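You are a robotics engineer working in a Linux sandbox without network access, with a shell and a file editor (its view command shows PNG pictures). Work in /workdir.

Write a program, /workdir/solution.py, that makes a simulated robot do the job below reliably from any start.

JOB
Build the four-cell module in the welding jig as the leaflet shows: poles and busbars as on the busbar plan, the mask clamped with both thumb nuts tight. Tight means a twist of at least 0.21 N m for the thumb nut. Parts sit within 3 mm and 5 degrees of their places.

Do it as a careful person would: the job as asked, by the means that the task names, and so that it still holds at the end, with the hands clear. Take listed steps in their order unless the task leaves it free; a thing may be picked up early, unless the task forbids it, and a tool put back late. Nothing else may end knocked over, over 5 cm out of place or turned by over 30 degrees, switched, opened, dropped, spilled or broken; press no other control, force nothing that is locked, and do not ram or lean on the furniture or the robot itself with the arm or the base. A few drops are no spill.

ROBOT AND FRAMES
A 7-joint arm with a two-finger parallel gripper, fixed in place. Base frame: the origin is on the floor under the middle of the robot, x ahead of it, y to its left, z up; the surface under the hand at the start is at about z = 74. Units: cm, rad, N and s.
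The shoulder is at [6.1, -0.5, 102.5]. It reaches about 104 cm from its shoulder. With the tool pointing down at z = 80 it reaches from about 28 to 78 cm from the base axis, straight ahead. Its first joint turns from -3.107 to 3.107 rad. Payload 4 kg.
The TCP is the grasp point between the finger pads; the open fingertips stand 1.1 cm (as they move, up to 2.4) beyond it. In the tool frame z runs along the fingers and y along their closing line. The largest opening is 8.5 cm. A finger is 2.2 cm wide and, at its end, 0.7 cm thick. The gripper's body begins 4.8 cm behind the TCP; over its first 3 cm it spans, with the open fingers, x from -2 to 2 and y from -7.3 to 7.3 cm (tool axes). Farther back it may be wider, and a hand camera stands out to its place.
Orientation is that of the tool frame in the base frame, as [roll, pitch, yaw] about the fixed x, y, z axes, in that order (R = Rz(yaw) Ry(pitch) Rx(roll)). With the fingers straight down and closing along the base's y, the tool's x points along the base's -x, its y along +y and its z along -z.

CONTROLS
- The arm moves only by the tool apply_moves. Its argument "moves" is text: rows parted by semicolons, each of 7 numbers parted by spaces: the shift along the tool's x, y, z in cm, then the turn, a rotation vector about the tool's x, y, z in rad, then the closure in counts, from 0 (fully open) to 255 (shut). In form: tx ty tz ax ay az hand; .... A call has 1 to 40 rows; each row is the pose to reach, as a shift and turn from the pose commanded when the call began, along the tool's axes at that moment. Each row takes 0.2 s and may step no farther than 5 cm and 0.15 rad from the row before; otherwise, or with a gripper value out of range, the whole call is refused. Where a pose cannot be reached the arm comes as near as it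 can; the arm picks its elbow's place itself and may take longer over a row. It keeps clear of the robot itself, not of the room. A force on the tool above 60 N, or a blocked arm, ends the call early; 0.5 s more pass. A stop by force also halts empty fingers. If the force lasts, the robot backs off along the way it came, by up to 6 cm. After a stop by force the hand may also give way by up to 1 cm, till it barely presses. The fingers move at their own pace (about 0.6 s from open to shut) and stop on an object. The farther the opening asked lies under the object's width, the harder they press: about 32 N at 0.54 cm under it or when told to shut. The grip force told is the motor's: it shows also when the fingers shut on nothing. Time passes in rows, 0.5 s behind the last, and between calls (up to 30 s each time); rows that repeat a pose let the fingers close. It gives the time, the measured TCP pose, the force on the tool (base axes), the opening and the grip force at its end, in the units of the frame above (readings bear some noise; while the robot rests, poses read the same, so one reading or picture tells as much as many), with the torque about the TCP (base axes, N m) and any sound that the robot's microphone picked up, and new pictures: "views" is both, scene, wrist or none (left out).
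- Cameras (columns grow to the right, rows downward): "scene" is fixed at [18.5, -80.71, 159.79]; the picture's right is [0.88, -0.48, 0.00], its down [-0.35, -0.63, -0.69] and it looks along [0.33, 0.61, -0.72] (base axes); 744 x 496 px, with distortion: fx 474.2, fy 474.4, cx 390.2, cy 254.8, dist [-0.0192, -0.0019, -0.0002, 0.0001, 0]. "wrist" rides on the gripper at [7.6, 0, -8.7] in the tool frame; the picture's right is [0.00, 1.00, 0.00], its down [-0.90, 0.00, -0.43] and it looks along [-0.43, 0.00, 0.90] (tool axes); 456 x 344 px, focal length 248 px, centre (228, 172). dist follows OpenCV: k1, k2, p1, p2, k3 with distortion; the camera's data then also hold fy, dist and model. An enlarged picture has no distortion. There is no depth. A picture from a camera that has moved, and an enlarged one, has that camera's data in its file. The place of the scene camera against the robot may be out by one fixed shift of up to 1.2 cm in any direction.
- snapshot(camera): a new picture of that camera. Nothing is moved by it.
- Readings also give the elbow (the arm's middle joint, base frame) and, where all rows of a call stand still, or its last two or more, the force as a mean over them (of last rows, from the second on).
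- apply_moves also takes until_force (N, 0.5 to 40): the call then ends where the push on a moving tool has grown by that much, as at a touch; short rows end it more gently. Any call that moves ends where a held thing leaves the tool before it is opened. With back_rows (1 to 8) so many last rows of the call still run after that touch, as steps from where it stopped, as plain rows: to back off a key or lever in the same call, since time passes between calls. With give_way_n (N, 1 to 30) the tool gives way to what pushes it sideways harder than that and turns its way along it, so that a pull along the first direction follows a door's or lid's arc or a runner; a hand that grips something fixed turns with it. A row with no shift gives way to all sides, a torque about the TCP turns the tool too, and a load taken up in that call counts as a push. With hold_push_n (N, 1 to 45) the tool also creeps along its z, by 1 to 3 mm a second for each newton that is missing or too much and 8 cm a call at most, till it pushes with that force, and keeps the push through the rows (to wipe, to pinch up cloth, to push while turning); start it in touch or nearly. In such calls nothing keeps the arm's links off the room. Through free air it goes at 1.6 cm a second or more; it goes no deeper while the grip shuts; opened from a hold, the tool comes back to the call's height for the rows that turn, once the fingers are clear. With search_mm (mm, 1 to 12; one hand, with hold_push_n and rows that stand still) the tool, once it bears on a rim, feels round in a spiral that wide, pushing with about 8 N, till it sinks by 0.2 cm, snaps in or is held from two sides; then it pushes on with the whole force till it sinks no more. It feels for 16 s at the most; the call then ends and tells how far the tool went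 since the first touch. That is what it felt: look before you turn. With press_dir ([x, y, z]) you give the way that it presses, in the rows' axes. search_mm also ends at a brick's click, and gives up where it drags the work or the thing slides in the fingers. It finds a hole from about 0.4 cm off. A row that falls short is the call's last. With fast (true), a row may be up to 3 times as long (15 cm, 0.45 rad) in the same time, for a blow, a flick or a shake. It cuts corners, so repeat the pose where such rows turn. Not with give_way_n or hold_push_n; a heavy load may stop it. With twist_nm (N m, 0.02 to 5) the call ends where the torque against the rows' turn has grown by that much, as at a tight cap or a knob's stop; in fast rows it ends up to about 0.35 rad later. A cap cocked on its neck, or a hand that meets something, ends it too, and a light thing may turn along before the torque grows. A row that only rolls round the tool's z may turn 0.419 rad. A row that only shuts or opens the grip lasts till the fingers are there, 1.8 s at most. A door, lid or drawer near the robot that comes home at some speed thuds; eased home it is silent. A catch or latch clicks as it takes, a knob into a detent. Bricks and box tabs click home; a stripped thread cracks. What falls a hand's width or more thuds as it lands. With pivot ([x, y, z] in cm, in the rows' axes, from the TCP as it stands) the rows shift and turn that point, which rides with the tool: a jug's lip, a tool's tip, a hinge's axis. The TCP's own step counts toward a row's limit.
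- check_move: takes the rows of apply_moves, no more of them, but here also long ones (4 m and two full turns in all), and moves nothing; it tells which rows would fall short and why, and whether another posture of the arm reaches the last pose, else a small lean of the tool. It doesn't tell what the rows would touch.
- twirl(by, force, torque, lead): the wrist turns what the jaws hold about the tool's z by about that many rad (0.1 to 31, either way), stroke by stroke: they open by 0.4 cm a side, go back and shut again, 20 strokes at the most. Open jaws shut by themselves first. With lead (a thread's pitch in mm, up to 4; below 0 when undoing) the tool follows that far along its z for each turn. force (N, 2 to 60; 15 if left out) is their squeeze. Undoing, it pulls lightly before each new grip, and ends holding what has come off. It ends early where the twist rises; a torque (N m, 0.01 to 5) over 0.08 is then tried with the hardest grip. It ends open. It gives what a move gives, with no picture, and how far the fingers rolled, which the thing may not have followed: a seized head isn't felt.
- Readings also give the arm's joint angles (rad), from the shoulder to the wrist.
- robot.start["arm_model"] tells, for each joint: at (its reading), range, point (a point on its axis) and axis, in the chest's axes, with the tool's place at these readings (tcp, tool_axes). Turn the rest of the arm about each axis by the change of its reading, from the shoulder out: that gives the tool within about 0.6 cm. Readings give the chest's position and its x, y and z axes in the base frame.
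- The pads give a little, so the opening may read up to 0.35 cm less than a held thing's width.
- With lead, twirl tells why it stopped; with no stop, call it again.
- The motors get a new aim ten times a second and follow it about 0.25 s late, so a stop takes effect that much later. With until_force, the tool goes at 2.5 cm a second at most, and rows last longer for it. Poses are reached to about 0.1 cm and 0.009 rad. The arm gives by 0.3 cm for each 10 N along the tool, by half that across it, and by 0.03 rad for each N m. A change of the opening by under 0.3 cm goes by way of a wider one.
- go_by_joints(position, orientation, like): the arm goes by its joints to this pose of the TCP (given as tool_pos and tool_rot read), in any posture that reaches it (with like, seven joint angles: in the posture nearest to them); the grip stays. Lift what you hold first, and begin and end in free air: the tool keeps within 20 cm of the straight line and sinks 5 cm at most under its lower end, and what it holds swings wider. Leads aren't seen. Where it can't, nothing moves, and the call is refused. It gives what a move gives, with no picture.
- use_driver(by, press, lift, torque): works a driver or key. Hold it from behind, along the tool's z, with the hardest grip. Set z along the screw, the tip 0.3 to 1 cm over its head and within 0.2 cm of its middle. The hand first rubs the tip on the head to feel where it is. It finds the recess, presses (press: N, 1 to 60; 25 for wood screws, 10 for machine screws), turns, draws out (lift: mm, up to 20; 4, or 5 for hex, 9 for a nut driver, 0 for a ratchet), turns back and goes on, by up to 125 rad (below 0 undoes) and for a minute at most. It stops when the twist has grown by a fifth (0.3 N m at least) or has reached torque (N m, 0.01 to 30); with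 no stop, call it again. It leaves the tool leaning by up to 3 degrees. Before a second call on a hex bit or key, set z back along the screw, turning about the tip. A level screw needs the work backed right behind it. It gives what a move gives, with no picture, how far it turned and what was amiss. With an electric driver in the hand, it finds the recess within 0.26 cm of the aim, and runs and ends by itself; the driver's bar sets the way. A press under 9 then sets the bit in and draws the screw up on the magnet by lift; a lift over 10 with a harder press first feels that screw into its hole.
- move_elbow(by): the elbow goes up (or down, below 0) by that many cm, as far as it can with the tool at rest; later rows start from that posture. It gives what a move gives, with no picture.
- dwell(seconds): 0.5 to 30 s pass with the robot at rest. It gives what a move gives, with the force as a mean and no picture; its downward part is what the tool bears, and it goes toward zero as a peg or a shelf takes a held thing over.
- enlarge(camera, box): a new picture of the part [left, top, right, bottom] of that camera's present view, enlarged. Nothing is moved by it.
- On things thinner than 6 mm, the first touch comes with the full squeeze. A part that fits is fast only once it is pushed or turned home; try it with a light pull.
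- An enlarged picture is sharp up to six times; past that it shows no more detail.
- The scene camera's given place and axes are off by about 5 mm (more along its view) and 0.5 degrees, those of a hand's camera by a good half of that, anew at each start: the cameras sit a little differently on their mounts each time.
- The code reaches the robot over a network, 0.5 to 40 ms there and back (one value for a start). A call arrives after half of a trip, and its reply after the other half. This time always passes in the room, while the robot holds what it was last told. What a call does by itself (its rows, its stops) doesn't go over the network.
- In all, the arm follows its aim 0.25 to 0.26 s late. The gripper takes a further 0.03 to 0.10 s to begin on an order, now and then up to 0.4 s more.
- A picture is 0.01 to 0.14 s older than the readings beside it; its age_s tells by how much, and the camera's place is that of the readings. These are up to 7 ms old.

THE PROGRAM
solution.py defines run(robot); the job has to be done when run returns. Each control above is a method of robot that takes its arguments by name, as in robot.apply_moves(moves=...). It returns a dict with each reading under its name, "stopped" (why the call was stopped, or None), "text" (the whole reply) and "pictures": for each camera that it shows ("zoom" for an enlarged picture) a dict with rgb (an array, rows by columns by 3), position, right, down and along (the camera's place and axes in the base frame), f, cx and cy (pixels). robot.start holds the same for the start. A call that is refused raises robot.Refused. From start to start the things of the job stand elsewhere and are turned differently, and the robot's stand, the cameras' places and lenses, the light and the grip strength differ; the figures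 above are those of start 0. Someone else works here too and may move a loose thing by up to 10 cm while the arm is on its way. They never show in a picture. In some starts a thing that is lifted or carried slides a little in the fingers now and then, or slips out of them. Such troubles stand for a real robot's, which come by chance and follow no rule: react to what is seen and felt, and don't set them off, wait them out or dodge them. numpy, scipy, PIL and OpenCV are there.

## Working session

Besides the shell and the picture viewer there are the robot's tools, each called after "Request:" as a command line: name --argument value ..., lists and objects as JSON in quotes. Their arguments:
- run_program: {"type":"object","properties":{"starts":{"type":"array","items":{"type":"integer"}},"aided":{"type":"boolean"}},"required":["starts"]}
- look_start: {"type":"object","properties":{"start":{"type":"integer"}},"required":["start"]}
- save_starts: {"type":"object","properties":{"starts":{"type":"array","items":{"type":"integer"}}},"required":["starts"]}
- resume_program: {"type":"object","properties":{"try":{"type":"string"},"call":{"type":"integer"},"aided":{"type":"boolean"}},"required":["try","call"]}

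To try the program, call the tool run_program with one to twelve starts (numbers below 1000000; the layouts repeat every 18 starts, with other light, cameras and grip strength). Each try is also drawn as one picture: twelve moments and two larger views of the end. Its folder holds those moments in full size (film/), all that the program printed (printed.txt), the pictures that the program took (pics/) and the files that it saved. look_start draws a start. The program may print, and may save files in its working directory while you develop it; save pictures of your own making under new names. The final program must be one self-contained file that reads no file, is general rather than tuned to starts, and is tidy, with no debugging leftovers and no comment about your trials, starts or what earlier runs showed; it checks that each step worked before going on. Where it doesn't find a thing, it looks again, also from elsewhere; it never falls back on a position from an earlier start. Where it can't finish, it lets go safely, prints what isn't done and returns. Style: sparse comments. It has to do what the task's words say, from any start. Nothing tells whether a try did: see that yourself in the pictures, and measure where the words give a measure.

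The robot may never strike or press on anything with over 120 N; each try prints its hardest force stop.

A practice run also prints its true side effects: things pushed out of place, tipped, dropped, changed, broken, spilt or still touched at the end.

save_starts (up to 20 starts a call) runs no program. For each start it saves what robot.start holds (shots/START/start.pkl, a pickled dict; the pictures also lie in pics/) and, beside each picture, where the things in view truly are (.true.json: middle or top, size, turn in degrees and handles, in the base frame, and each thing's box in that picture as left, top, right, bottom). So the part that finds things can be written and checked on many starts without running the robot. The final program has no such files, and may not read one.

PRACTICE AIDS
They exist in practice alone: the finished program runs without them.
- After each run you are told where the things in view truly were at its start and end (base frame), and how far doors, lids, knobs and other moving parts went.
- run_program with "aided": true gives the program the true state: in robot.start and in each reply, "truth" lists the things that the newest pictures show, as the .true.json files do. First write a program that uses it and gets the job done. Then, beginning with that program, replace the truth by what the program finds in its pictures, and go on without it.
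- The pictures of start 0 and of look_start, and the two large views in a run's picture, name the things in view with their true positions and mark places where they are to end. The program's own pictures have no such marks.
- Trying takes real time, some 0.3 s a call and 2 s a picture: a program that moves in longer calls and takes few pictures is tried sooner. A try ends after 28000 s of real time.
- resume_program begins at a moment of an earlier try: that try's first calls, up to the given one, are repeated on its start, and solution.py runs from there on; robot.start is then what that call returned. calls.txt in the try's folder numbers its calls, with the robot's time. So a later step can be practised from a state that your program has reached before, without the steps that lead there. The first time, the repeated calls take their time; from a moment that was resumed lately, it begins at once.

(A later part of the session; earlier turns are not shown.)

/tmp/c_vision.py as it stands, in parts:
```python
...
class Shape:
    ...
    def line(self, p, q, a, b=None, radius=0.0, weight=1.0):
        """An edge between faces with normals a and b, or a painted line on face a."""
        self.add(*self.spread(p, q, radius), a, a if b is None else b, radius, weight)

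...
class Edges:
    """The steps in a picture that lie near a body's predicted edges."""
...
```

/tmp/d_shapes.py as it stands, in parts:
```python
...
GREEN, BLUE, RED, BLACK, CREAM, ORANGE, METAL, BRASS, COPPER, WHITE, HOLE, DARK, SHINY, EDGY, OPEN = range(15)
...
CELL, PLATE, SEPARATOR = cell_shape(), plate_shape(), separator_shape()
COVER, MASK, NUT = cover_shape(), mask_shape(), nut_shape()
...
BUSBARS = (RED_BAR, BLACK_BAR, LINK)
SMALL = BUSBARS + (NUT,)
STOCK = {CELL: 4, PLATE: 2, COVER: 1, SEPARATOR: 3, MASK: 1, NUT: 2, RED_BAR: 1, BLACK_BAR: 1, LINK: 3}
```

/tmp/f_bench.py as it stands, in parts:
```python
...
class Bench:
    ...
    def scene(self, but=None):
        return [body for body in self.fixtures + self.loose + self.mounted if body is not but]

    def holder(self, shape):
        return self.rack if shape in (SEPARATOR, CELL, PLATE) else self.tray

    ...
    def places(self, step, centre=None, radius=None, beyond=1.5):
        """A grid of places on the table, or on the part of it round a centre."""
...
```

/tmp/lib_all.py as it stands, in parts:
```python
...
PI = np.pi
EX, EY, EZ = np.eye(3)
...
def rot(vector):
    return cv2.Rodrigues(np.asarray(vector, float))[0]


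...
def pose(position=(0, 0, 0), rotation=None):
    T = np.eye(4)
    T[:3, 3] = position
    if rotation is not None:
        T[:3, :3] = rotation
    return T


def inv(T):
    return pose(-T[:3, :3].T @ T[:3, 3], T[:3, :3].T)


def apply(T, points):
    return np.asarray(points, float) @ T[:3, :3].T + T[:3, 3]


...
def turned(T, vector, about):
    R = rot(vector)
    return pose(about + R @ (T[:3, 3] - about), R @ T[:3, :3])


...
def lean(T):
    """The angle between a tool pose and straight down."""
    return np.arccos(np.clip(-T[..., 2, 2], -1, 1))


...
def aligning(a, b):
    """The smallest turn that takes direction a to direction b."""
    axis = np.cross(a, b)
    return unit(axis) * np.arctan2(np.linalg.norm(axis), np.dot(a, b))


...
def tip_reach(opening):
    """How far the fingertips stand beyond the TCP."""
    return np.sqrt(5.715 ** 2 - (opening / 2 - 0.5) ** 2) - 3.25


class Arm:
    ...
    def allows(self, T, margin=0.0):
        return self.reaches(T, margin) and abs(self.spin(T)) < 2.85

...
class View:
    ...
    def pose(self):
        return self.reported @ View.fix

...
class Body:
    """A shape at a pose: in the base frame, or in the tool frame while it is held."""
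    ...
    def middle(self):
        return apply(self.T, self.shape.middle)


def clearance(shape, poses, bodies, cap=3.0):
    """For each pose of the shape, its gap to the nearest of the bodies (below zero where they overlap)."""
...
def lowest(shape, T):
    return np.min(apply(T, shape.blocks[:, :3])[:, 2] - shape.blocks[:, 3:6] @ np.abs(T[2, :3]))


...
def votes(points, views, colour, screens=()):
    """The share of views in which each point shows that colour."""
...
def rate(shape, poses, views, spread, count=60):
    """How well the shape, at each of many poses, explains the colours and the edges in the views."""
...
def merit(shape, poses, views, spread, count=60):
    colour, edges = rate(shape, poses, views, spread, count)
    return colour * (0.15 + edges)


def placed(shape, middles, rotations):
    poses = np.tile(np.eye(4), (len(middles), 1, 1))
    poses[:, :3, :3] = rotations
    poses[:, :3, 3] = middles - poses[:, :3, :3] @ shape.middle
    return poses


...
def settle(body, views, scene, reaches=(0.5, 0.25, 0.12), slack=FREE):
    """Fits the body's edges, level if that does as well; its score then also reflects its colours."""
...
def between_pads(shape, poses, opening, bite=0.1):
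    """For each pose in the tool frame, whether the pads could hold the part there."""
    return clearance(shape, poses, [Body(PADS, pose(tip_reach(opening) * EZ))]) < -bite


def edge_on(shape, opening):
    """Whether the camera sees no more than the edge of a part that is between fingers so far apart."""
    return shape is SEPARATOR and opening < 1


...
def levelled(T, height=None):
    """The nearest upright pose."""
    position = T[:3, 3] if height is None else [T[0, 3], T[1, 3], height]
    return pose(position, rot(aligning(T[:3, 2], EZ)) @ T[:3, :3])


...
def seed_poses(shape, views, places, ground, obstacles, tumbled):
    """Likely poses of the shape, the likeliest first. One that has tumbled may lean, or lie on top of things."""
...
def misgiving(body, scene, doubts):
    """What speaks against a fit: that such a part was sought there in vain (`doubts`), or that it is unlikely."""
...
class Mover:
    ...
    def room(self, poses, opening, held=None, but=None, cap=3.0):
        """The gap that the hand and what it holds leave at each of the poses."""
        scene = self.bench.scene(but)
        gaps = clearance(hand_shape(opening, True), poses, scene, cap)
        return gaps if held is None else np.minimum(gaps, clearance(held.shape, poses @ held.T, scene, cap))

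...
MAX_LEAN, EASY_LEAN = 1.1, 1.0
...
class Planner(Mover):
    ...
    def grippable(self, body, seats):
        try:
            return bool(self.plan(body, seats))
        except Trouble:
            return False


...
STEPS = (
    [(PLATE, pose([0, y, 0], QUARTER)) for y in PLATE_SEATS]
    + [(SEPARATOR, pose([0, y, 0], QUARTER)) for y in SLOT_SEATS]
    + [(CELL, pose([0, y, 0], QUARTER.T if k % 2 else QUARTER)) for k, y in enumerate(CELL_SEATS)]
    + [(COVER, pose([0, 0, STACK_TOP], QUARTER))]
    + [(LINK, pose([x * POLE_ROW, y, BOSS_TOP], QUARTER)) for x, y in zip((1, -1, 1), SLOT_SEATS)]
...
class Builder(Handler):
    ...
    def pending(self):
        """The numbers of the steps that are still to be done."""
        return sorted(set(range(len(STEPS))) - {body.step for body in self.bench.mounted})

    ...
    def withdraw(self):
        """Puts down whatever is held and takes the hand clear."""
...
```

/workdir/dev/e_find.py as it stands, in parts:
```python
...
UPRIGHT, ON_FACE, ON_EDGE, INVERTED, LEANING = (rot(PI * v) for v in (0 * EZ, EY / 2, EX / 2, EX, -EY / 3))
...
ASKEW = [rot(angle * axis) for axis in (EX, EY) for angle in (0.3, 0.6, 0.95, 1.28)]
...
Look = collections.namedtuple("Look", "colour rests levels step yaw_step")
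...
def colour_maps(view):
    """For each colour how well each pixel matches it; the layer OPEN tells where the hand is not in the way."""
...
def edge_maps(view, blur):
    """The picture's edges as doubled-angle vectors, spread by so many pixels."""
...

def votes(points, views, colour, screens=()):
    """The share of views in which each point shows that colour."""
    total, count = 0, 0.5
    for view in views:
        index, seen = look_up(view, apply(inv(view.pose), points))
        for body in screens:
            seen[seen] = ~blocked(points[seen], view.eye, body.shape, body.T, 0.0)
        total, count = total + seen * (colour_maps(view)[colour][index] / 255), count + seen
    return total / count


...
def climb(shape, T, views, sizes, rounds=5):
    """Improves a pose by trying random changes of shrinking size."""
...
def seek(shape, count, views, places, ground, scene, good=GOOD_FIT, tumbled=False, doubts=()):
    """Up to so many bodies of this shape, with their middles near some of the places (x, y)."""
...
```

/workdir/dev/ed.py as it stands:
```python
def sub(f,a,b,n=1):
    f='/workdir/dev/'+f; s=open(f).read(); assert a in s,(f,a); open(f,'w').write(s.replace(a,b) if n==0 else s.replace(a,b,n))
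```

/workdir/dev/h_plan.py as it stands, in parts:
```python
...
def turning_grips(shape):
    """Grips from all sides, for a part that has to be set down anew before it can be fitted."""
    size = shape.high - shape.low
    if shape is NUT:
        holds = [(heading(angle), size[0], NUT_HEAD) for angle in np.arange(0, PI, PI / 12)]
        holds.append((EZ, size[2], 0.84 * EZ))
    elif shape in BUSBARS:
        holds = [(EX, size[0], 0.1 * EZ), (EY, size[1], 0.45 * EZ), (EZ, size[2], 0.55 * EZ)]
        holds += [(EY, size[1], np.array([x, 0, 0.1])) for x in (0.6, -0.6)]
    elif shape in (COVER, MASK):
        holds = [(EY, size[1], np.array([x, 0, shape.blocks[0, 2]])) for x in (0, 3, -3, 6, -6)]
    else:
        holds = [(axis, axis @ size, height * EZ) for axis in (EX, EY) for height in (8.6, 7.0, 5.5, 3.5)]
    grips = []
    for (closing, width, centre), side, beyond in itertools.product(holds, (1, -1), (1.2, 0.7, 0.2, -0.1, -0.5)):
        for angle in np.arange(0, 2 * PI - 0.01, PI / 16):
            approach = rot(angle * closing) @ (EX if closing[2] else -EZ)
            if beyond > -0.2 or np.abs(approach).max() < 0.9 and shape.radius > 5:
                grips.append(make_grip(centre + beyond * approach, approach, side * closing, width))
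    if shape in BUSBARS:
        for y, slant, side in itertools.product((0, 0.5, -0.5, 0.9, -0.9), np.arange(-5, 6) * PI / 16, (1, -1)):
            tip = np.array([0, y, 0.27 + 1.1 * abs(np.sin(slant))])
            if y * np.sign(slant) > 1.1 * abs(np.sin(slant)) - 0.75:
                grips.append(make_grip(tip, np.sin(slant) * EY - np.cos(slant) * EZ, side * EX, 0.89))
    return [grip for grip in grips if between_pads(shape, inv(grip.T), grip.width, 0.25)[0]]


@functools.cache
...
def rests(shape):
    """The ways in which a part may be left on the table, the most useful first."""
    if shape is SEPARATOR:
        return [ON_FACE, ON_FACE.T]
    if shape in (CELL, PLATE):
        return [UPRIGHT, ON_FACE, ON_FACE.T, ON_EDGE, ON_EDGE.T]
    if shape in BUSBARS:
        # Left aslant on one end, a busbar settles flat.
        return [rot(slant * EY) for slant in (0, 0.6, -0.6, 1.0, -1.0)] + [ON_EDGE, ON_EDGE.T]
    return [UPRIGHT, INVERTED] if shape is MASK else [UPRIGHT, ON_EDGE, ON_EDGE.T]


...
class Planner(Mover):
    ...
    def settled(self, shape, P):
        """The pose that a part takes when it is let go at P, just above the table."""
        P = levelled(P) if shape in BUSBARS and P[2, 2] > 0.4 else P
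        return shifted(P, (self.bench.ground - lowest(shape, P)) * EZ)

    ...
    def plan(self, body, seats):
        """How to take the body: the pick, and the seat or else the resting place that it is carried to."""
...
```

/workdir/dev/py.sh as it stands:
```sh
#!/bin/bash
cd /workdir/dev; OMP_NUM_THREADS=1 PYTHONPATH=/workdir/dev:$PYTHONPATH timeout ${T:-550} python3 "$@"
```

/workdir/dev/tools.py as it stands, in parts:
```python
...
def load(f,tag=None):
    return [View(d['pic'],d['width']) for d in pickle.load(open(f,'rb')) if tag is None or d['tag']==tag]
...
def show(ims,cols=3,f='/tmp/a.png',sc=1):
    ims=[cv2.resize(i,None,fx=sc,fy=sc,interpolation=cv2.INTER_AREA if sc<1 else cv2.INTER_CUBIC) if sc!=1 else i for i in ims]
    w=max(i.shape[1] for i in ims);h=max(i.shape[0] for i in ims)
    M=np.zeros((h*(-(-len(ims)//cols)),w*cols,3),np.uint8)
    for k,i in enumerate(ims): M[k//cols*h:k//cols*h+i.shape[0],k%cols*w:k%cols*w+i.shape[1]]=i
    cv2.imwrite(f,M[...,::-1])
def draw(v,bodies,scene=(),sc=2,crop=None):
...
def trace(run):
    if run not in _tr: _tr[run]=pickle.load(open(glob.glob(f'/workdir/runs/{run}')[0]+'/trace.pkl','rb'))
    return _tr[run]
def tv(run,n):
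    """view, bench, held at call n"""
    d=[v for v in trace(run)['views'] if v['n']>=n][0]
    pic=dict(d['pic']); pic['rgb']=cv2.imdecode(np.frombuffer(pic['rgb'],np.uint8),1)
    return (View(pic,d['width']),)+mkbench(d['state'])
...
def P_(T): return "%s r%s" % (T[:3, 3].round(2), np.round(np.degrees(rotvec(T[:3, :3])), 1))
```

View /tmp/a.png

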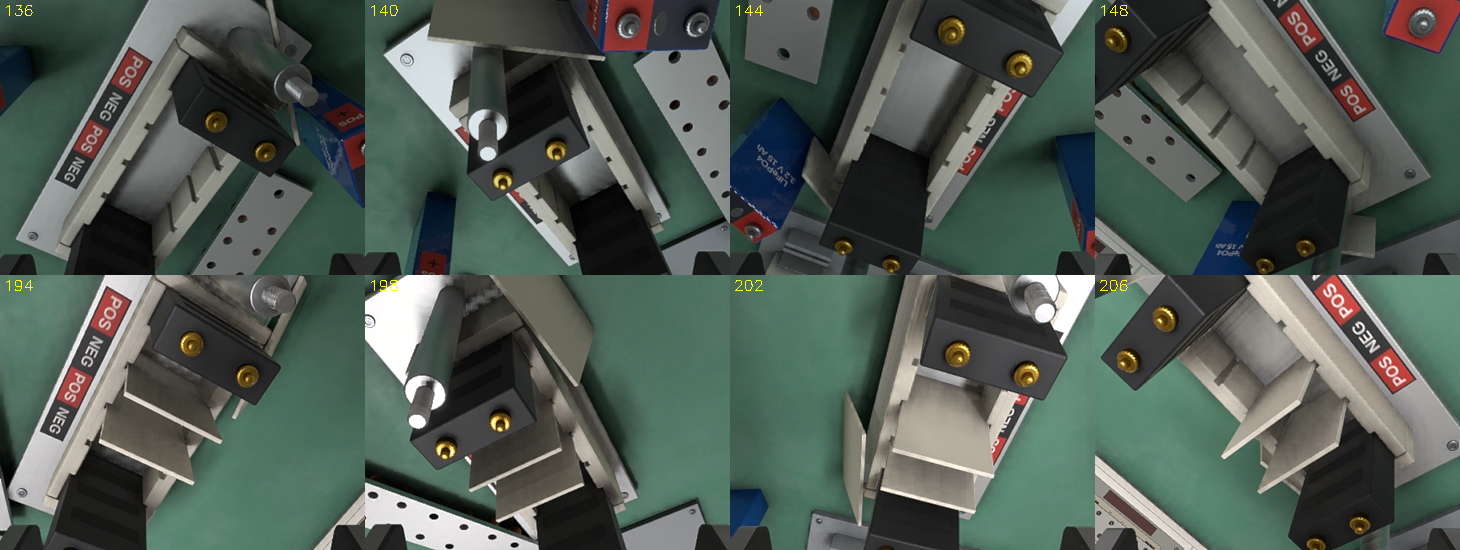

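```bash
cd /workdir/dev; sed -n '1,124p;148,217p;243,294p;314,420p' e_find.py
```

```text
# ---------------------------------------------------------------- finding things

TABLE_COLOUR = np.array([81.5, 118, 100])
GOOD_FIT = 0.42
HALF_TURN = pose(rotation=rot(PI * EZ))
UPRIGHT, ON_FACE, ON_EDGE, INVERTED, LEANING = (rot(PI * v) for v in (0 * EZ, EY / 2, EX / 2, EX, -EY / 3))
ROLLED = [UPRIGHT, rot(0.85 * EX), ON_EDGE, INVERTED]
ASKEW = [rot(angle * axis) for axis in (EX, EY) for angle in (0.3, 0.6, 0.95, 1.28)]
END_OVER_END = pose(STACK_TOP * EZ, INVERTED)
ONE_HOLE_ON = [pose(3.08 * EX), pose(-3.08 * EX)]

# The other poses in which a shape shows nearly the same outline.
TWINS = {JIG: [HALF_TURN], PLATE: [END_OVER_END], CELL: [HALF_TURN, END_OVER_END, END_OVER_END @ HALF_TURN],
         COVER: ONE_HOLE_ON, MASK: ONE_HOLE_ON + [pose(3.2 * EZ, INVERTED)],
         **{shape: [pose(0.15 * EZ, INVERTED)] for shape in BUSBARS}}

# How to look for a shape: the colour at its middle, the ways it may rest, the heights above the table that it
# may rest at, and the steps of the search in place and in yaw.
Look = collections.namedtuple("Look", "colour rests levels step yaw_step")
LOOKS = {
    JIG: Look(None, [UPRIGHT], (0,), 2, 0.15),
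    RACK: Look(METAL, [UPRIGHT], (0,), 2, 0.1),
    TRAY: Look(METAL, [UPRIGHT], (0,), 2, 0.1),
    LEAFLET: Look(None, [LEANING], (-3.6,), 1.6, 0.08),
    PLAN: Look(None, [LEANING], (-3.6,), 1.6, 0.1),
    CELL: Look(BLUE, [UPRIGHT, ON_FACE, ON_EDGE], (0, 1), 1, 0.26),
    PLATE: Look(BLACK, [UPRIGHT, ON_FACE, ON_EDGE], (0, 1), 1, 0.26),
    SEPARATOR: Look(CREAM, [UPRIGHT, ON_FACE], (0, 0.8), 1, 0.2),
    COVER: Look(ORANGE, [UPRIGHT], (0.4, 1.8), 1, 0.1),
    MASK: Look(METAL, [UPRIGHT, INVERTED], (0.6,), 1, 0.07),
    NUT: Look(BRASS, ROLLED, (0, 0.8), 0.7, 0.5),
    LINK: Look(EDGY, ROLLED, (0, 0.8, 1.8), 0.5, 0.26),
    RED_BAR: Look(COPPER, ROLLED, (0, 0.8, 1.8), 0.5, 0.26),
    BLACK_BAR: Look(COPPER, ROLLED, (0, 0.8, 1.8), 0.5, 0.26),
}


def balance(views):
    """Takes the green of the table as the reference for all colours."""
    pixels = np.vstack([view.rgb[::4, ::4].reshape(-1, 3) for view in views]).astype(float)
    red, green, blue = pixels.T
    table = (green > 1.2 * red) & (green > 1.05 * blue) & (green > 40)
    if table.sum() < 500:
        raise Trouble("the table is not in sight")
    View.gain = TABLE_COLOUR / np.median(pixels[table], axis=0)


def ramp(value, zero, one):
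    return np.clip((value - zero) / (one - zero), 0, 1)


def colour_maps(view):
    """For each colour how well each pixel matches it; the layer OPEN tells where the hand is not in the way."""
    if "colours" not in view.cache:
        rgb = (cv2.GaussianBlur(view.rgb, (0, 0), 0.5) * View.gain).astype(np.float32)
        light = rgb.max(2)
        warm, cool = (np.log((rgb[..., k] + 8) / (rgb[..., 1] + 8)) for k in (0, 2))
        grey = ramp(np.abs(warm), 0.16, 0.08)
        glare = ramp(view.rgb[..., 0].astype(np.float32), 205, 235)
        maps = [None] * (OPEN + 1)
        maps[GREEN] = ramp(warm, -0.15, -0.25) * ramp(cool, 0.06, -0.02)
        maps[BLUE] = ramp(cool, 0.08, 0.2) * ramp(warm, -0.15, -0.3)
        maps[RED] = ramp(warm, 0.22, 0.4) * ramp(cool / np.maximum(warm, 0.1), -0.6, -0.35)
        maps[BLACK] = ramp(light, 100, 55) * ramp(warm, -0.27, -0.16) * ramp(warm, 0.45, 0.25) * ramp(cool, 0.2, 0.1)
        maps[CREAM] = grey * ramp(cool, -0.025, -0.055) * ramp(cool, -0.26, -0.18) * ramp(light, 40, 65)
        maps[CREAM] = np.maximum(maps[CREAM], 0.7 * grey * ramp(np.abs(cool), 0.12, 0.06) * ramp(light, 160, 190))
        maps[ORANGE] = ramp(warm, 0.25, 0.4) * ramp(cool, -0.15, -0.3)
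        maps[METAL] = grey * ramp(np.abs(cool), 0.12, 0.06) * ramp(light, 45, 80)
        maps[BRASS] = ramp(cool, -0.2, -0.36) * ramp(warm, -0.25, -0.1) * ramp(warm / np.minimum(cool, -0.1), -0.75, -0.5)
        maps[BRASS] = np.maximum(maps[BRASS], 0.5 * glare * ramp(warm, 0.2, 0.1))
        maps[COPPER] = np.maximum(ramp(warm, 0.08, 0.2) * ramp(cool, -0.03, -0.12), 0.8 * glare * ramp(cool, 0.08, 0.02))
        maps[WHITE] = grey * ramp(np.abs(cool + 0.03), 0.16, 0.1) * ramp(light, 90, 130)
        maps[HOLE] = ramp(light / cv2.dilate(light, np.ones((7, 7), np.uint8)), 0.85, 0.6)
        maps[DARK] = ramp(light, 150, 90) * ramp(np.abs(warm), 0.3, 0.2)
        maps[SHINY] = ramp(warm, 0.18, 0.1) * ramp(np.abs(cool + 0.06), 0.2, 0.13) * (1 - 0.3 * maps[GREEN])
        steps = cv2.morphologyEx(view.smooth(), cv2.MORPH_GRADIENT, np.ones((7, 7), np.uint8))
        maps[EDGY] = ramp(steps.max(2), 10, 30)
        grid = np.stack(np.meshgrid(*(np.arange(2, n, 4.0) for n in view.size)), -1)
        far = view.eye + 30 * view.rays(grid.reshape(-1, 2))
        free = ~blocked(far, view.eye, hand_shape(view.opening), view.tool, 0.1).reshape(grid.shape[:2])
        maps[OPEN] = cv2.resize(free.astype(np.float32), tuple(view.size), interpolation=cv2.INTER_NEAREST)
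        view.cache["colours"] = np.round(255 * np.stack(maps)).astype(np.uint8).reshape(len(maps), -1)
    return view.cache["colours"]


def edge_maps(view, blur):
    """The picture's edges as doubled-angle vectors, spread by so many pixels."""
    if "edges" not in view.cache:
        dx, dy = (cv2.Sobel(view.smooth(), cv2.CV_32F, k, 1 - k, scale=1 / 8) for k in (1, 0))
        doubled = np.sum(dx * dx - dy * dy, 2) + 2j * np.sum(dx * dy, 2)
        strength = np.sqrt(np.abs(doubled)).astype(np.float32)
        angle = np.angle(doubled) / 2
        grid = np.stack(np.meshgrid(*(np.arange(n) for n in view.size)), -1)
        step = np.stack([np.cos(angle), np.sin(angle)], -1)
        crest = (strength >= sample(strength, grid + step)) & (strength > sample(strength, grid - step))
        view.cache["edges"] = (crest * ramp(strength, 1.5, 6) * np.exp(2j * angle)).astype(np.complex64)
    if blur not in view.cache:
        pair = view.cache["edges"].view(np.float32).reshape(view.size[1], view.size[0], 2)
        view.cache[blur] = (cv2.GaussianBlur(pair, (0, 0), blur) * (2.5 * blur)).view(np.complex64).ravel()
    return view.cache[blur]


def look_up(view, local):
    """Flat pixel indices of points in the camera's frame, and how far each can be seen."""
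    scale = np.float32(view.f) / np.maximum(local[..., 2], 1)
    u, v = (np.floor(local[..., k] * scale + np.float32(view.centre[k] + 0.5)).astype(np.int32) for k in (0, 1))
    inside = (u >= 0) & (u < view.size[0]) & (v >= 0) & (v < view.size[1]) & (local[..., 2] > 3)
    index = (v * view.size[0] + u) * inside
    return index, inside & (colour_maps(view)[OPEN][index] > 0)


def without(view, bodies):
    """A copy of the view in which the pixels that these bodies account for do not count."""
    rest, maps = copy.copy(view), colour_maps(view).copy()
    for body in bodies:
        pixels, depth = view.project(apply(body.T, body.shape.corners + 0.1 * np.sign(body.shape.corners - body.shape.middle)))
        if depth.min() > 3:
            cv2.fillConvexPoly(maps[OPEN].reshape(view.size[::-1]), cv2.convexHull(np.round(pixels).astype(np.int32)), 0)
    rest.cache = {**view.cache, "colours": maps}
    return rest


def thinned(rows, count):
    return rows[np.random.default_rng(0).permutation(len(rows))[:count]].astype(np.float32)


def rate(shape, poses, views, spread, count=60):
    """How well the shape, at each of many poses, explains the colours and the edges in the views."""
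    spots = thinned(shape.spots, count)
    rows = thinned(shape.rows[(shape.rows[:, 13] >= 0.5) & (shape.rows[:, 14] == 0)], count)
    corners = rows[:, :3] - 0.3 * rows[:, 12:13] * (rows[:, 6:9] + rows[:, 9:12])
    colours = spots[:, 6].astype(int)
    sums = np.zeros((4, len(poses)))
    for view in views:
        local = (inv(view.pose) @ poses).astype(np.float32)
        middle = local[:, :3, :3] @ shape.middle + local[:, :3, 3]
        near = np.all(np.abs(middle[:, :2]) < middle[:, 2:] * view.size / 2 / view.f + shape.radius * 0.6, axis=1)
        if not near.any():
            continue
        R, t = local[near, :3, :3].transpose(0, 2, 1), local[near, None, :3, 3]
        eye = -np.einsum("nij,nj->ni", R, t[:, 0])
        distance = np.linalg.norm(middle[near], axis=1)[:, None].astype(np.float32)

        def facing(points, normals):
            return (eye @ normals.T - np.sum(points * normals, 1)) / distance

        index, seen = look_up(view, spots[:, :3] @ R + t)
        weight = seen * ramp(facing(spots[:, :3], spots[:, 3:6]), 0.05, 0.4)
        sums[0, near] += np.sum(weight * colour_maps(view)[colours, index], 1) / 255
        sums[1, near] += weight.sum(1)

        points, tangents = corners @ R + t, rows[:, 3:6] @ R
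        index, seen = look_up(view, points)
        a, b = facing(corners, rows[:, 6:9]), facing(corners, rows[:, 9:12])
        crease = (np.minimum(a, b) > 0) & (np.sum(rows[:, 6:9] * rows[:, 9:12], 1) < 0.9)
        weight = seen * (np.maximum(a, b) > 0.1) * np.where(crease, np.float32(0.3), np.float32(1))
        along = tangents[..., :2] * points[..., 2:] - points[..., :2] * tangents[..., 2:]
        along = along[..., 0] - 1j * along[..., 1]
        blur = float(np.clip(np.round(spread * view.f / np.median(distance)), 1, 9))
        match = -(edge_maps(view, blur)[index] * along ** 2).real / (np.abs(along) ** 2 + 1e-6)
        sums[2, near] += np.sum(weight * np.clip(match, 0, 1), 1)
        sums[3, near] += weight.sum(1)
    return sums[0] / (sums[1] + 0.1 * len(spots)), sums[2] / (sums[3] + 0.1 * len(rows))


def merit(shape, poses, views, spread, count=60):
    colour, edges = rate(shape, poses, views, spread, count)
    return colour * (0.15 + edges)


def placed(shape, middles, rotations):
    poses = np.tile(np.eye(4), (len(middles), 1, 1))
    poses[:, :3, :3] = rotations
    poses[:, :3, 3] = middles - poses[:, :3, :3] @ shape.middle
    return poses


def climb(shape, T, views, sizes, rounds=5):
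    """Improves a pose by trying random changes of shrinking size."""
    random = np.random.default_rng(1)
    for shrink in 0.68 ** np.arange(rounds):
        change = random.normal(size=(90, 6)) * sizes * shrink
        change[0] = 0
        poses = placed(shape, apply(T, shape.middle) + change[:, :3],
                       Rotation.from_rotvec(change[:, 3:]).as_matrix() @ T[:3, :3])
        scores = merit(shape, poses, views, 0.6 * sizes[0] * shrink ** 0.5, 110)
        best = np.argsort(-scores)[:6]
        T = placed(shape, apply(T, shape.middle) + change[best, :3].mean(0, keepdims=True),
                   rot(change[best, 3:].mean(0)) @ T[:3, :3])[0]
    return T, scores[best].mean()


def settle(body, views, scene, reaches=(0.5, 0.25, 0.12), slack=FREE):
    """Fits the body's edges, level if that does as well; its score then also reflects its colours."""
    shape, scene = body.shape, [other for other in scene if other is not body]
    fit([body], views, scene, reaches, slack)
    twins = [Body(shape, body.T @ twin) for twin in TWINS.get(shape, ())]
    twins = [twin for twin in twins if twin.T[2, 2] > (-0.3 if shape in BUSBARS else -0.9) or shape is MASK]
    if twins:
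        for twin in [body] + twins:
            fit([twin], views, scene, reaches[-2:], slack)
        best = max([body] + twins, key=lambda twin: colour_share(twin, views, scene) + 0.02 * (twin is body)
                   + 0.6 * (twin.score - 0.4) * min(twin.evidence / (body.evidence + 3), 1.2))
        if best is not body:
            body.T = best.T
            fit([body], views, scene, reaches[1:], slack)
    if shape is NUT:
        for centre in (0.84, 1.14):
            twin = Body(NUT, body.T @ pose(2 * centre * EZ, INVERTED))
            fit([twin], views, scene, reaches, FREE)
            if twin.score > body.score + 0.04:
                body.T, body.score = twin.T, twin.score
                break
    k = np.argmax(np.abs(body.T[2, :3]))
    tilt = aligning(body.T[:3, k] * np.sign(body.T[2, k]), EZ)
    if np.linalg.norm(tilt) < min(0.9 / shape.radius, 0.4):
        if (shape, k) == (SEPARATOR, 2):
            # In a slot it may lean, but its lower edge is level.
            tilt = body.T[:3, 0] * (body.T[:3, 0] @ tilt)
        level = Body(shape, turned(body.T, tilt, body.middle))
        drop = min([top - lowest(shape, level.T) for top in supports(body.middle, scene)] + [1], key=abs)
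        sunk = shape is SEPARATOR and 0 < drop < 0.9
        borne = sunk or abs(drop) < 0.45 and shape in STOCK
        level.T[2, 3] += drop * (sunk or abs(drop) < 0.45)
        fit([level], views, scene, reaches[1:], RESTING if borne else LEVEL)
        if level.score > body.score - (0.25 if sunk else 0.07 if borne else 0.04):
            body.T, body.score = level.T, level.score
    share = colour_share(body, views, scene)
    if shape in (RED_BAR, BLACK_BAR):
        rival = Body(BLACK_BAR if shape is RED_BAR else RED_BAR, body.T)
        share = max(share, 0.35) * (share >= colour_share(rival, views, scene))
    body.score *= share ** 0.5


def between_pads(shape, poses, opening, bite=0.1):
    """For each pose in the tool frame, whether the pads could hold the part there."""
    return clearance(shape, poses, [Body(PADS, pose(tip_reach(opening) * EZ))]) < -bite


def edge_on(shape, opening):
    """Whether the camera sees no more than the edge of a part that is between fingers so far apart."""
    return shape is SEPARATOR and opening < 1


def levelled(T, height=None):
    """The nearest upright pose."""
    position = T[:3, 3] if height is None else [T[0, 3], T[1, 3], height]
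    return pose(position, rot(aligning(T[:3, 2], EZ)) @ T[:3, :3])


def skyline(places, ground, bodies):
    """How high above the table the bodies stand at each place."""
    heights = np.zeros(len(places))
    for body in bodies:
        blocks, up = body.shape.blocks, body.T[2, :3] + 1e-9
        start = apply(inv(body.T), np.column_stack([places, np.full(len(places), ground)]))[:, None] - blocks[:, :3]
        a, b = (-blocks[:, 3:6] - start) / up, (blocks[:, 3:6] - start) / up
        enter, leave = np.minimum(a, b).max(2), np.maximum(a, b).min(2)
        heights = np.maximum(heights, np.max(leave * (enter < leave), axis=1))
    return heights


def openness(shape, poses, views, bodies):
    """Near zero for poses at which a small part would be hidden in all the views, else near one."""
    middles = poses[:, :3, :3] @ shape.middle + poses[:, :3, 3] + 0.3 * EZ
    share = np.mean([in_sight(middles, view, bodies) for view in views], axis=0) + 0.03
    return share / (share + 0.6 / len(views))


def seed_poses(shape, views, places, ground, obstacles, tumbled):
    """Likely poses of the shape, the likeliest first. One that has tumbled may lean, or lie on top of things."""
    look = LOOKS[shape]
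    parts = [body for body in obstacles if body.shape in STOCK]
    ways = list(itertools.product(look.rests, look.levels))
    if tumbled:
        tops = skyline(places, ground, obstacles)
        ways = list(itertools.product(ASKEW + [rot(2.7 * EY)] * (shape in BUSBARS), (0.4,)))
        ways += itertools.product(look.rests + ASKEW[::2], [np.where(tops > 1.1, tops, -10)])
    seeds = []
    for rest, level in ways:
        span = 0.7 if rest is LEANING else PI / 2 if abs(rest[2, 2]) > 0.99 else PI
        yaws = Rotation.from_rotvec(np.arange(-span, span - 0.01, look.yaw_step)[:, None] * EZ).as_matrix()
        height = ground + level + np.abs(rest[2]) @ (shape.high - shape.low) / 2
        middles = np.column_stack([places, np.broadcast_to(height, len(places))])
        middles = middles[middles[:, 2] > ground - 3]
        dots = placed(DOT, middles, UPRIGHT)
        middles = middles[(clearance(DOT, dots, obstacles, 0) > -0.5) & (clearance(DOT, dots, parts, 1) > 0.2)]
        if look.colour is not None:
            around = [0.9 * heading(k * PI / 4) - 0.3 * EZ for k in range(8)] if shape in BUSBARS else [0]
            vote = [votes(middles + step, views, look.colour, parts) for step in around]
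            vote = np.mean(vote, axis=0) if look.colour == EDGY else np.max(vote, axis=0)
            keep = np.argsort(-vote)[:4000 if look.colour in (METAL, EDGY) else 700]
            middles = middles[keep[vote[keep] > (0.1 if look.colour == BLUE else 0.3)]]
        seeds.append(placed(shape, np.repeat(middles, len(yaws), 0), np.tile(yaws @ rest, (len(middles), 1, 1))))
    seeds = np.concatenate(seeds)
    for count, keep in ((20, 10000), (70, 2500)):
        scores = np.concatenate([merit(shape, part, views, 0.6 * look.step, count)
                                 for part in np.array_split(seeds, len(seeds) // 5000 + 1)])
        if shape in SMALL and count > 20:
            scores *= openness(shape, seeds, views, obstacles)
        seeds = seeds[np.argsort(-scores)[:keep]]
    return seeds[clearance(shape, seeds, obstacles, 0) > -0.5 - 0.5 * look.step]


def overlaps(body, others):
    thickness = np.min(body.shape.high - body.shape.low)
    return any(clearance(body.shape, body.T, [other])[0] < -min(0.5, thickness / 3 if other.shape is body.shape else 1)
               for other in others)


def misgiving(body, scene, doubts):
    """What speaks against a fit: that such a part was sought there in vain (`doubts`), or that it is unlikely."""
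    cost = 0.12 * any(doubt.shape is body.shape and np.linalg.norm(doubt.middle - body.middle) < 1.5 for doubt in doubts)
    if body.shape in (LINK, SEPARATOR):
        # These are as pale as the fixtures: much of them has to show, and they may neither float nor sink in.
        cost += body.score / (1 + body.evidence / (35 if body.shape is LINK else 15))
        cost += 0.15 * max(abs(clearance(body.shape, body.T, scene, 1)[0]) - 0.1, 0)
    return cost


def seek(shape, count, views, places, ground, scene, good=GOOD_FIT, tumbled=False, doubts=()):
    """Up to so many bodies of this shape, with their middles near some of the places (x, y)."""
    step, yaw_step = LOOKS[shape].step, LOOKS[shape].yaw_step
    obstacles = [body for body in scene if body.shape is not TABLE]
    decoys = [body for body in scene if body.shape in (COVER, MASK) and shape in SMALL and not tumbled]
    views = [without(view, decoys) for view in views] if decoys else views
    seeds = seed_poses(shape, views, places, ground, obstacles, tumbled)
    tilt = 0.02 if step > 1 else 0.1 if tumbled else 0.07
    sizes = np.r_[0.6 * step, 0.6 * step, 0.3, tilt, tilt, 0.5 * yaw_step]
    found, tried = [], []
    while len(found) < count:
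        climbed = []
        while len(seeds) and len(climbed) < (24 if shape is LINK else 10):
            T, score = climb(shape, seeds[0], views, sizes)
            climbed.append((T, score * (openness(shape, T[None], views, obstacles)[0] if shape in SMALL else 1)))
            middles = seeds[:, :3, :3] @ shape.middle + seeds[:, :3, 3]
            alike = np.abs(np.einsum("nij,ij->nj", seeds[:, :3, :3], seeds[0, :3, :3]))[:, 2 * (shape is NUT):].min(1) > 0.85
            seeds = seeds[(np.linalg.norm(middles - middles[0], axis=1) > 2.2 * step) | ~alike]
        for T, _ in sorted(climbed, key=lambda pair: -pair[1])[:5]:
            tried.append(Body(shape, T))
            settle(tried[-1], views, scene + found, (0.6 * step, 0.3 * step, 0.12))
            tried[-1].score -= misgiving(tried[-1], scene + found, doubts)
        tried = [body for body in tried if body.score > good and not overlaps(body, obstacles + found)]
        if not tried:
            return found and found + seek(shape, count - len(found), views, places, ground, scene + found, good,
                                          tumbled, doubts)
        found.append(max(tried, key=lambda body: body.score))
        tried.remove(found[-1])
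        seeds = seeds[clearance(shape, seeds, found[-1:], 0) > -0.1]
    return found
```

```bash
cd /workdir/dev; cat > /tmp/e4.py <<'E'
from ed import sub
sub('e_find.py','SEPARATOR: Look(CREAM, [UPRIGHT, ON_FACE], (0, 0.8), 1, 0.2)','SEPARATOR: Look(CREAM, [UPRIGHT, ON_FACE, ON_EDGE], (0, 0.8), 1, 0.2)')
sub('e_find.py','''        ways = list(itertools.product(ASKEW + [rot(2.7 * EY)] * (shape in BUSBARS), (0.4,)))
''','''        sideways = [R @ ON_EDGE for R in ASKEW[4:] if shape in TALL]
        ways = list(itertools.product(ASKEW + sideways + [rot(2.7 * EY)] * (shape in BUSBARS), (0.4,)))
''')
sub('d_shapes.py','SMALL = BUSBARS + (NUT,)','SMALL, TALL = BUSBARS + (NUT,), (SEPARATOR, CELL, PLATE)')
sub('f_bench.py','shape in (SEPARATOR, CELL, PLATE) else','shape in TALL else')
E
PYTHONPATH=/workdir/dev:$PYTHONPATH python /tmp/e4.py
cat > /tmp/q11.py <<'E'
from tools import *
import time
def after(run,n0,k=8):
    ns=[v['n'] for v in trace(run)['views'] if v['n']>n0][:k]
    r=[tv(run,n) for n in ns]; return [x[0] for x in r], r[0][1]
for run,n0,c in (('031_start144',131,[60.9,-2.8]),('031_start146',189,[48.1,-4.6])):
    vs,B=after(run,n0)
    for tumbled in (False,True):
      for name,views in (('whole',vs[::2]),):
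        t=time.time()
        r=seek(SEPARATOR,1,views,B.places(1,np.array(c),14,4),B.ground,B.scene(),0.2,tumbled)
        print(run,tumbled,name,[P_(b.T)+" mid %s %.2f ev %.0f"%(b.middle.round(1),b.score,b.evidence) for b in r],'%.1f'%(time.time()-t))
E
./py.sh /tmp/q11.py; cat /tmp/x_sep.py
```

```text
031_start144 False whole ['[64.05 -2.66 78.31] r[90.  0. -0.] mid [64.  -7.6 78.3] 0.34 ev 139'] 1.2
031_start144 True whole ['[57.75 -9.98 78.31] r[  0.3 127.2 127.2] mid [57.8 -5.1 78.3] 0.23 ev 143'] 1.5
031_start146 False whole [] 1.1
031_start146 True whole ['[ 49.29 -12.63  78.3 ] r[   0.7 -126.9 -126.9] mid [49.2 -7.7 78.3] 0.21 ev 83'] 1.5

_ins=Builder.insert; _cnt=[0]
def _i(m,seat):
    if m.held.shape is SEPARATOR and m.gates(seat)[0]>3:
        _cnt[0]+=1
        if _cnt[0]==1: raise Trouble("forced put back")
        if _cnt[0]==4: m.held.source=None; raise Trouble("forced flat",seat[:3,3])
    return _ins(m,seat)
Builder.insert=_i
del STEPS[5:]; del STEPS[:2]
def _c(m): m.clamped=True
Builder.clamp=_c
```

```bash
cd /workdir/dev; cat > /tmp/sepcase.py <<'E'
from tools import *
import time
def after(run,n0,k=8):
    ns=[v['n'] for v in trace(run)['views'] if v['n']>n0][:k]
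    r=[tv(run,n) for n in ns]; return [x[0] for x in r], r[0][1]
E
cat > /tmp/q12.py <<'E'
from sepcase import *
ims=[]; out={}
for run,n0,c,T in (('031_start144',131,[60.9,-2.8],pose([59.71,8.38,78.24],rot(np.radians([88.2,31.3,49.1])))),('031_start146',189,[48.1,-4.6],None)):
    vs,B=after(run,n0); views=vs[::2]
    if T is None:
        best=None
        for x,y,z,t in itertools.product((50.3,51,51.7),(-1,0,1,2),(77.1,78.3),(0,-0.2)):
            b=Body(SEPARATOR,placed(SEPARATOR,np.array([[x,y,z]]),rot(t*EY)@ON_EDGE)[0]); settle(b,views,B.scene(),(0.8,0.4,0.15))
            if best is None or b.score>best.score: best=b
        T=best.T
    b=Body(SEPARATOR,T); settle(b,views,B.scene(),(0.6,0.3,0.12)); out[run]=b.T
    print(P_(b.T),b.middle,b.score,b.evidence,misgiving(b,B.scene(),[]),'rate',rate(SEPARATOR,b.T[None],views,0.6,70), 'vote',votes(b.middle[None],views,CREAM,B.loose+B.mounted))
    for tumbled in (0,1):
        s=seed_poses(SEPARATOR,views,B.places(1,np.array(c),14,4),B.ground,B.scene()[1:],tumbled)
        d=np.linalg.norm(s[:,:3,:3]@SEPARATOR.middle+s[:,:3,3]-b.middle,axis=1)+5*(1-np.abs(s[:,:3,0]@b.T[:3,0]))
        print(len(s),merit(SEPARATOR,s[[0,10,100]],views,0.6,70),np.flatnonzero(d<1.6)[:5])
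    ims+=[draw(v,[b],B.scene(),0.8) for v in views]
show(ims,4); pickle.dump(out,open('/tmp/septrue.pkl','wb'))
E
./py.sh /tmp/q12.py
```

```text
[59.7   8.35 78.26] r[88.4 31.5 49.1] [63.519  5.284 78.252] 0.6331299633254528 158.0 0.054895661560010356 rate (array([0.405]), array([0.521])) vote [0.4]
1019 [0.698 0.573 0.451] [739]
1018 [0.657 0.561 0.447] []
[50.82  7.19 76.84] r[ 90.3 -11.9  25.2] [51.553  2.342 76.832] 0.7549461069585491 205.80000000000004 0.051287099657510125 rate (array([0.779]), array([0.63])) vote [0.857]
1265 [0.679 0.58  0.437] []
435 [0.695 0.579 0.467] [182 185 215 247 349]
```

View /tmp/a.png

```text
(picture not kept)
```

```bash
cd /workdir/dev; grep -n "def rays" -A5 c_vision.py; grep -n "TALL\|sideways" *.py | cut -c1-150; cat > /tmp/e5.py <<'E'
from ed import sub
sub('e_find.py','''    index = (v * view.size[0] + u) * inside
''','''    index = (v * view.size[0] + u) * inside
    if "depth" in view.cache:
        inside &= local[..., 2] < view.cache["depth"][index] + 1
''')
sub('e_find.py','''def votes(points''','''def crossings(body, start, way):
    """Where lines from these starts, along these ways, enter and leave each of the body's blocks."""
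    blocks, way = body.shape.blocks, (way @ body.T[:3, :3] + 1e-9)[..., None, :]
    start = apply(inv(body.T), start)[..., None, :] - blocks[:, :3]
    a, b = (-blocks[:, 3:6] - start) / way, (blocks[:, 3:6] - start) / way
    return np.minimum(a, b).max(2), np.maximum(a, b).min(2)


def unexplained(view, bodies):
    """A copy of the view without the edges of these bodies, in which nothing behind them is looked up."""
    rest, grid = copy.copy(view), np.stack(np.meshgrid(*(np.arange(1, n, 3.0) for n in view.size)), -1)
    rays, depth, kept = view.rays(grid.reshape(-1, 2)), 1e3, np.ones(view.size[::-1], np.uint8)
    for body in bodies:
        enter, leave = crossings(body, view.eye, rays / (rays @ view.pose[:3, 2:3]))
        depth = np.minimum(depth, np.where((0 < enter) & (enter < leave), enter, 1e3).min(1))
        edges = Edges(body, view, bodies, 0.1)
        for k in range(edges.count):
            half = 0.5 * body.shape.step / edges.scale[k] * edges.normal[k, ::-1] * [1, -1]
            cv2.line(kept, *np.round(edges.pixels[k] + [half, -half]).astype(int).tolist(), 0, 3)
    edge_maps(view, 1.0)
    depth = cv2.resize(depth.reshape(grid.shape[:2]), tuple(view.size), interpolation=cv2.INTER_NEAREST)
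    rest.cache = {"colours": colour_maps(view), "edges": view.cache["edges"] * kept, "depth": depth.ravel()}
    return rest


def votes(points''')
sub('e_find.py','''        blocks, up = body.shape.blocks, body.T[2, :3] + 1e-9
        start = apply(inv(body.T), np.column_stack([places, np.full(len(places), ground)]))[:, None] - blocks[:, :3]
        a, b = (-blocks[:, 3:6] - start) / up, (blocks[:, 3:6] - start) / up
        enter, leave = np.minimum(a, b).max(2), np.maximum(a, b).min(2)
''','''        enter, leave = crossings(body, np.column_stack([places, np.full(len(places), ground)]), EZ)
''')
sub('e_find.py','''    seeds = seed_poses(shape, views, places, ground, obstacles, tumbled)
''','''    clues = [unexplained(view, obstacles) for view in views] if shape is SEPARATOR else views
    seeds = seed_poses(shape, clues, places, ground, obstacles, tumbled)
''')
sub('e_find.py','T, score = climb(shape, seeds[0], views, sizes)','T, score = climb(shape, seeds[0], clues, sizes)')
E
PYTHONPATH=/workdir/dev:$PYTHONPATH python /tmp/e5.py; ./py.sh /tmp/q11.py
```

```text
33:    def rays(self, pixels):
34-        flat = (np.asarray(pixels, float) - self.centre) / self.f
35-        return unit(np.concatenate([flat, np.ones_like(flat[..., :1])], -1)) @ self.pose[:3, :3].T
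36-
37-    def on_level(self, pixels, height):
38-        rays = self.rays(pixels)
d_shapes.py:239:SMALL, TALL = BUSBARS + (NUT,), (SEPARATOR, CELL, PLATE)
e_find.py:346:        sideways = [R @ ON_EDGE for R in ASKEW[4:] if shape in TALL]
e_find.py:347:        ways = list(itertools.product(ASKEW + sideways + [rot(2.7 * EY)] * (shape in BUSBARS), (0.4,)))
f_bench.py:25:        return self.rack if shape in TALL else self.tray
j_job.py:169:        """Makes sure that the stud is in the held nut, which then cannot be moved sideways."""
031_start144 False whole ['[59.7   8.35 78.26] r[88.4 31.5 49.2] mid [63.5  5.3 78.3] 0.58 ev 158'] 1.6
031_start144 True whole ['[59.7   8.35 78.26] r[88.4 31.5 49.1] mid [63.5  5.3 78.3] 0.58 ev 158'] 1.9
031_start146 False whole [] 1.6
031_start146 True whole ['[52.28 -2.5  76.83] r[-33.3 115.6 119.3] mid [51.6  2.3 76.8] 0.70 ev 206'] 1.9
```

```bash
cd /workdir/dev; cat > /tmp/e6.py <<'E'
from ed import sub
sub('h_plan.py','''        holds = [(axis, axis @ size, height * EZ) for axis in (EX, EY) for height in (8.6, 7.0, 5.5, 3.5)]
    grips = []
''','''        holds = [(axis, axis @ size, height * EZ) for axis in (EX, EY) for height in (8.6, 7.0, 5.5, 3.5)]
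    if shape is SEPARATOR:
        holds += [(EX, size[0], np.array([0, y, z])) for y in (2.2, -2.2) for z in np.linspace(0.9, 8.9, 5)]
        holds += [(axis, axis @ size, 1.2 * EZ) for axis in (EX, EY)]
    grips = []
''')
sub('h_plan.py','''    return [grip for grip in grips if between_pads(shape, inv(grip.T), grip.width, 0.25)[0]]
''','''    return [grip for grip in grips if between_pads(shape, inv(grip.T), grip.width, 0.25)[0]
            and not (edge_on(shape, grip.width) and lowest(shape, inv(grip.T)) < -2)]
''')
sub('h_plan.py','''        return [ON_FACE, ON_FACE.T]
    if shape in (CELL, PLATE):''','''        # Left aslant on one edge, a separator sinks onto its face as the fingers withdraw.
        return [ON_FACE, ON_FACE.T] + [rot(slant * EY) @ rot(k * PI / 2 * EX) for k in (1, -1, 0, 2) for slant in (0.7, -0.7)]
    if shape in (CELL, PLATE):''')
sub('h_plan.py','''        P = levelled(P) if shape in BUSBARS and P[2, 2] > 0.4 else P
''','''        if shape in BUSBARS and P[2, 2] > 0.4:
            P = levelled(P)
        if shape is SEPARATOR:
            foot = min(apply(P, shape.corners), key=lambda corner: corner[2])
            P = turned(P, aligning(P[:3, 0] * np.copysign(1, P[2, 0]), EZ), foot)
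''')
E
PYTHONPATH=/workdir/dev:$PYTHONPATH python /tmp/e6.py
cat > /tmp/q13.py <<'E'
from sepcase import *
TT=pickle.load(open('/tmp/septrue.pkl','rb'))
print(len(turning_grips(SEPARATOR)))
for run,n in (('031_start144',148),('031_start146',206)):
    m=mk(run,n); b=Body(SEPARATOR,TT[run]); m.bench.loose.append(b); t=time.time()
    seats=m.seats(*STEPS[m.pending()[0] if 0 else 4])
    try:
        p,g,f=m.plan(b,seats)
        print(run,f,'w',p.grip.width,'open',p.opening,'tip',apply(p.grip.T,tip_reach(p.grip.width)*EZ),'lean',lean(b.T@p.grip.T),lean(g@p.grip.T),'merit',p.merit,P_(g),P_(m.settled(SEPARATOR,g)),time.time()-t)
    except Trouble as e: print(e)
E
./py.sh /tmp/q13.py
```

```text
2892
the separator cannot be gripped where it is
031_start146 False w 0.3 open 2.5 tip [0.    0.416 0.922] lean 0.7031465796914586 0.8815664527623334 merit 1.7657467614759994 [ 59.5  -20.4   76.46] r[-38. 104. 104.] [ 58.28 -20.4   74.15] r[-69.3  69.3  69.3] 0.5036602020263672
```

```bash
cd /workdir/dev; sed -n '/^def hand_shape/,/^def /p' d_shapes.py | head -30; sed -n '/^def tip_reach/,+4p' d_shapes.py; cat > /tmp/q14.py <<'E'
from sepcase import *
TT=pickle.load(open('/tmp/septrue.pkl','rb'))
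run,n='031_start144',148
m=mk(run,n); b=Body(SEPARATOR,TT[run]); m.bench.loose.append(b); seats=m.seats(*STEPS[4])
for o in [o for o in m.bench.loose if o is not b and clearance(b.shape,b.T,[o],9)[0]<9]:
    m.bench.loose.remove(o); print(o.shape.name,o.middle,m.grippable(b,seats)); m.bench.loose.append(o)
r=[]
for g in turning_grips(SEPARATOR):
    T=b.T@g.T
    if lean(T)<MAX_LEAN: r.append((round(m.room(T[None],g.width,but=b)[0],2),round(lean(T),2),bool(m.arm.allows(T,0.3)),g.width,apply(g.T,tip_reach(g.width)*EZ).round(1).tolist(),T[:3,2].round(2).tolist()))
for x in sorted(r)[::-1][:6]: print(x)
E
./py.sh /tmp/q14.py
```

```text
def hand_shape(opening, whole=False):
    """The fingers and the palm; the whole hand also has the camera and the wrist."""
    return gripper_shape(round(float(opening), 1), whole)


def plain_shape(name, low, high):
cell [69.689  3.563 80.007] True
mask [ 72.588 -14.133  74.952] False
(np.float64(1.13), np.float64(1.0), False, np.float64(0.3), [0.0, 2.5, 0.5], [0.72, -0.43, -0.54])
(np.float64(0.98), np.float64(0.81), False, np.float64(0.3), [0.0, 0.4, 0.8], [0.64, -0.33, -0.69])
(np.float64(0.98), np.float64(0.81), False, np.float64(0.3), [0.0, 0.4, 0.8], [0.64, -0.33, -0.69])
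(np.float64(0.94), np.float64(0.62), False, np.float64(0.3), [0.0, -1.8, 0.6], [0.54, -0.21, -0.81])
(np.float64(0.92), np.float64(1.0), False, np.float64(0.3), [0.0, 0.3, 0.8], [0.72, -0.43, -0.54])
(np.float64(0.92), np.float64(1.0), False, np.float64(0.3), [0.0, 0.1, 1.1], [0.72, -0.43, -0.54])
```

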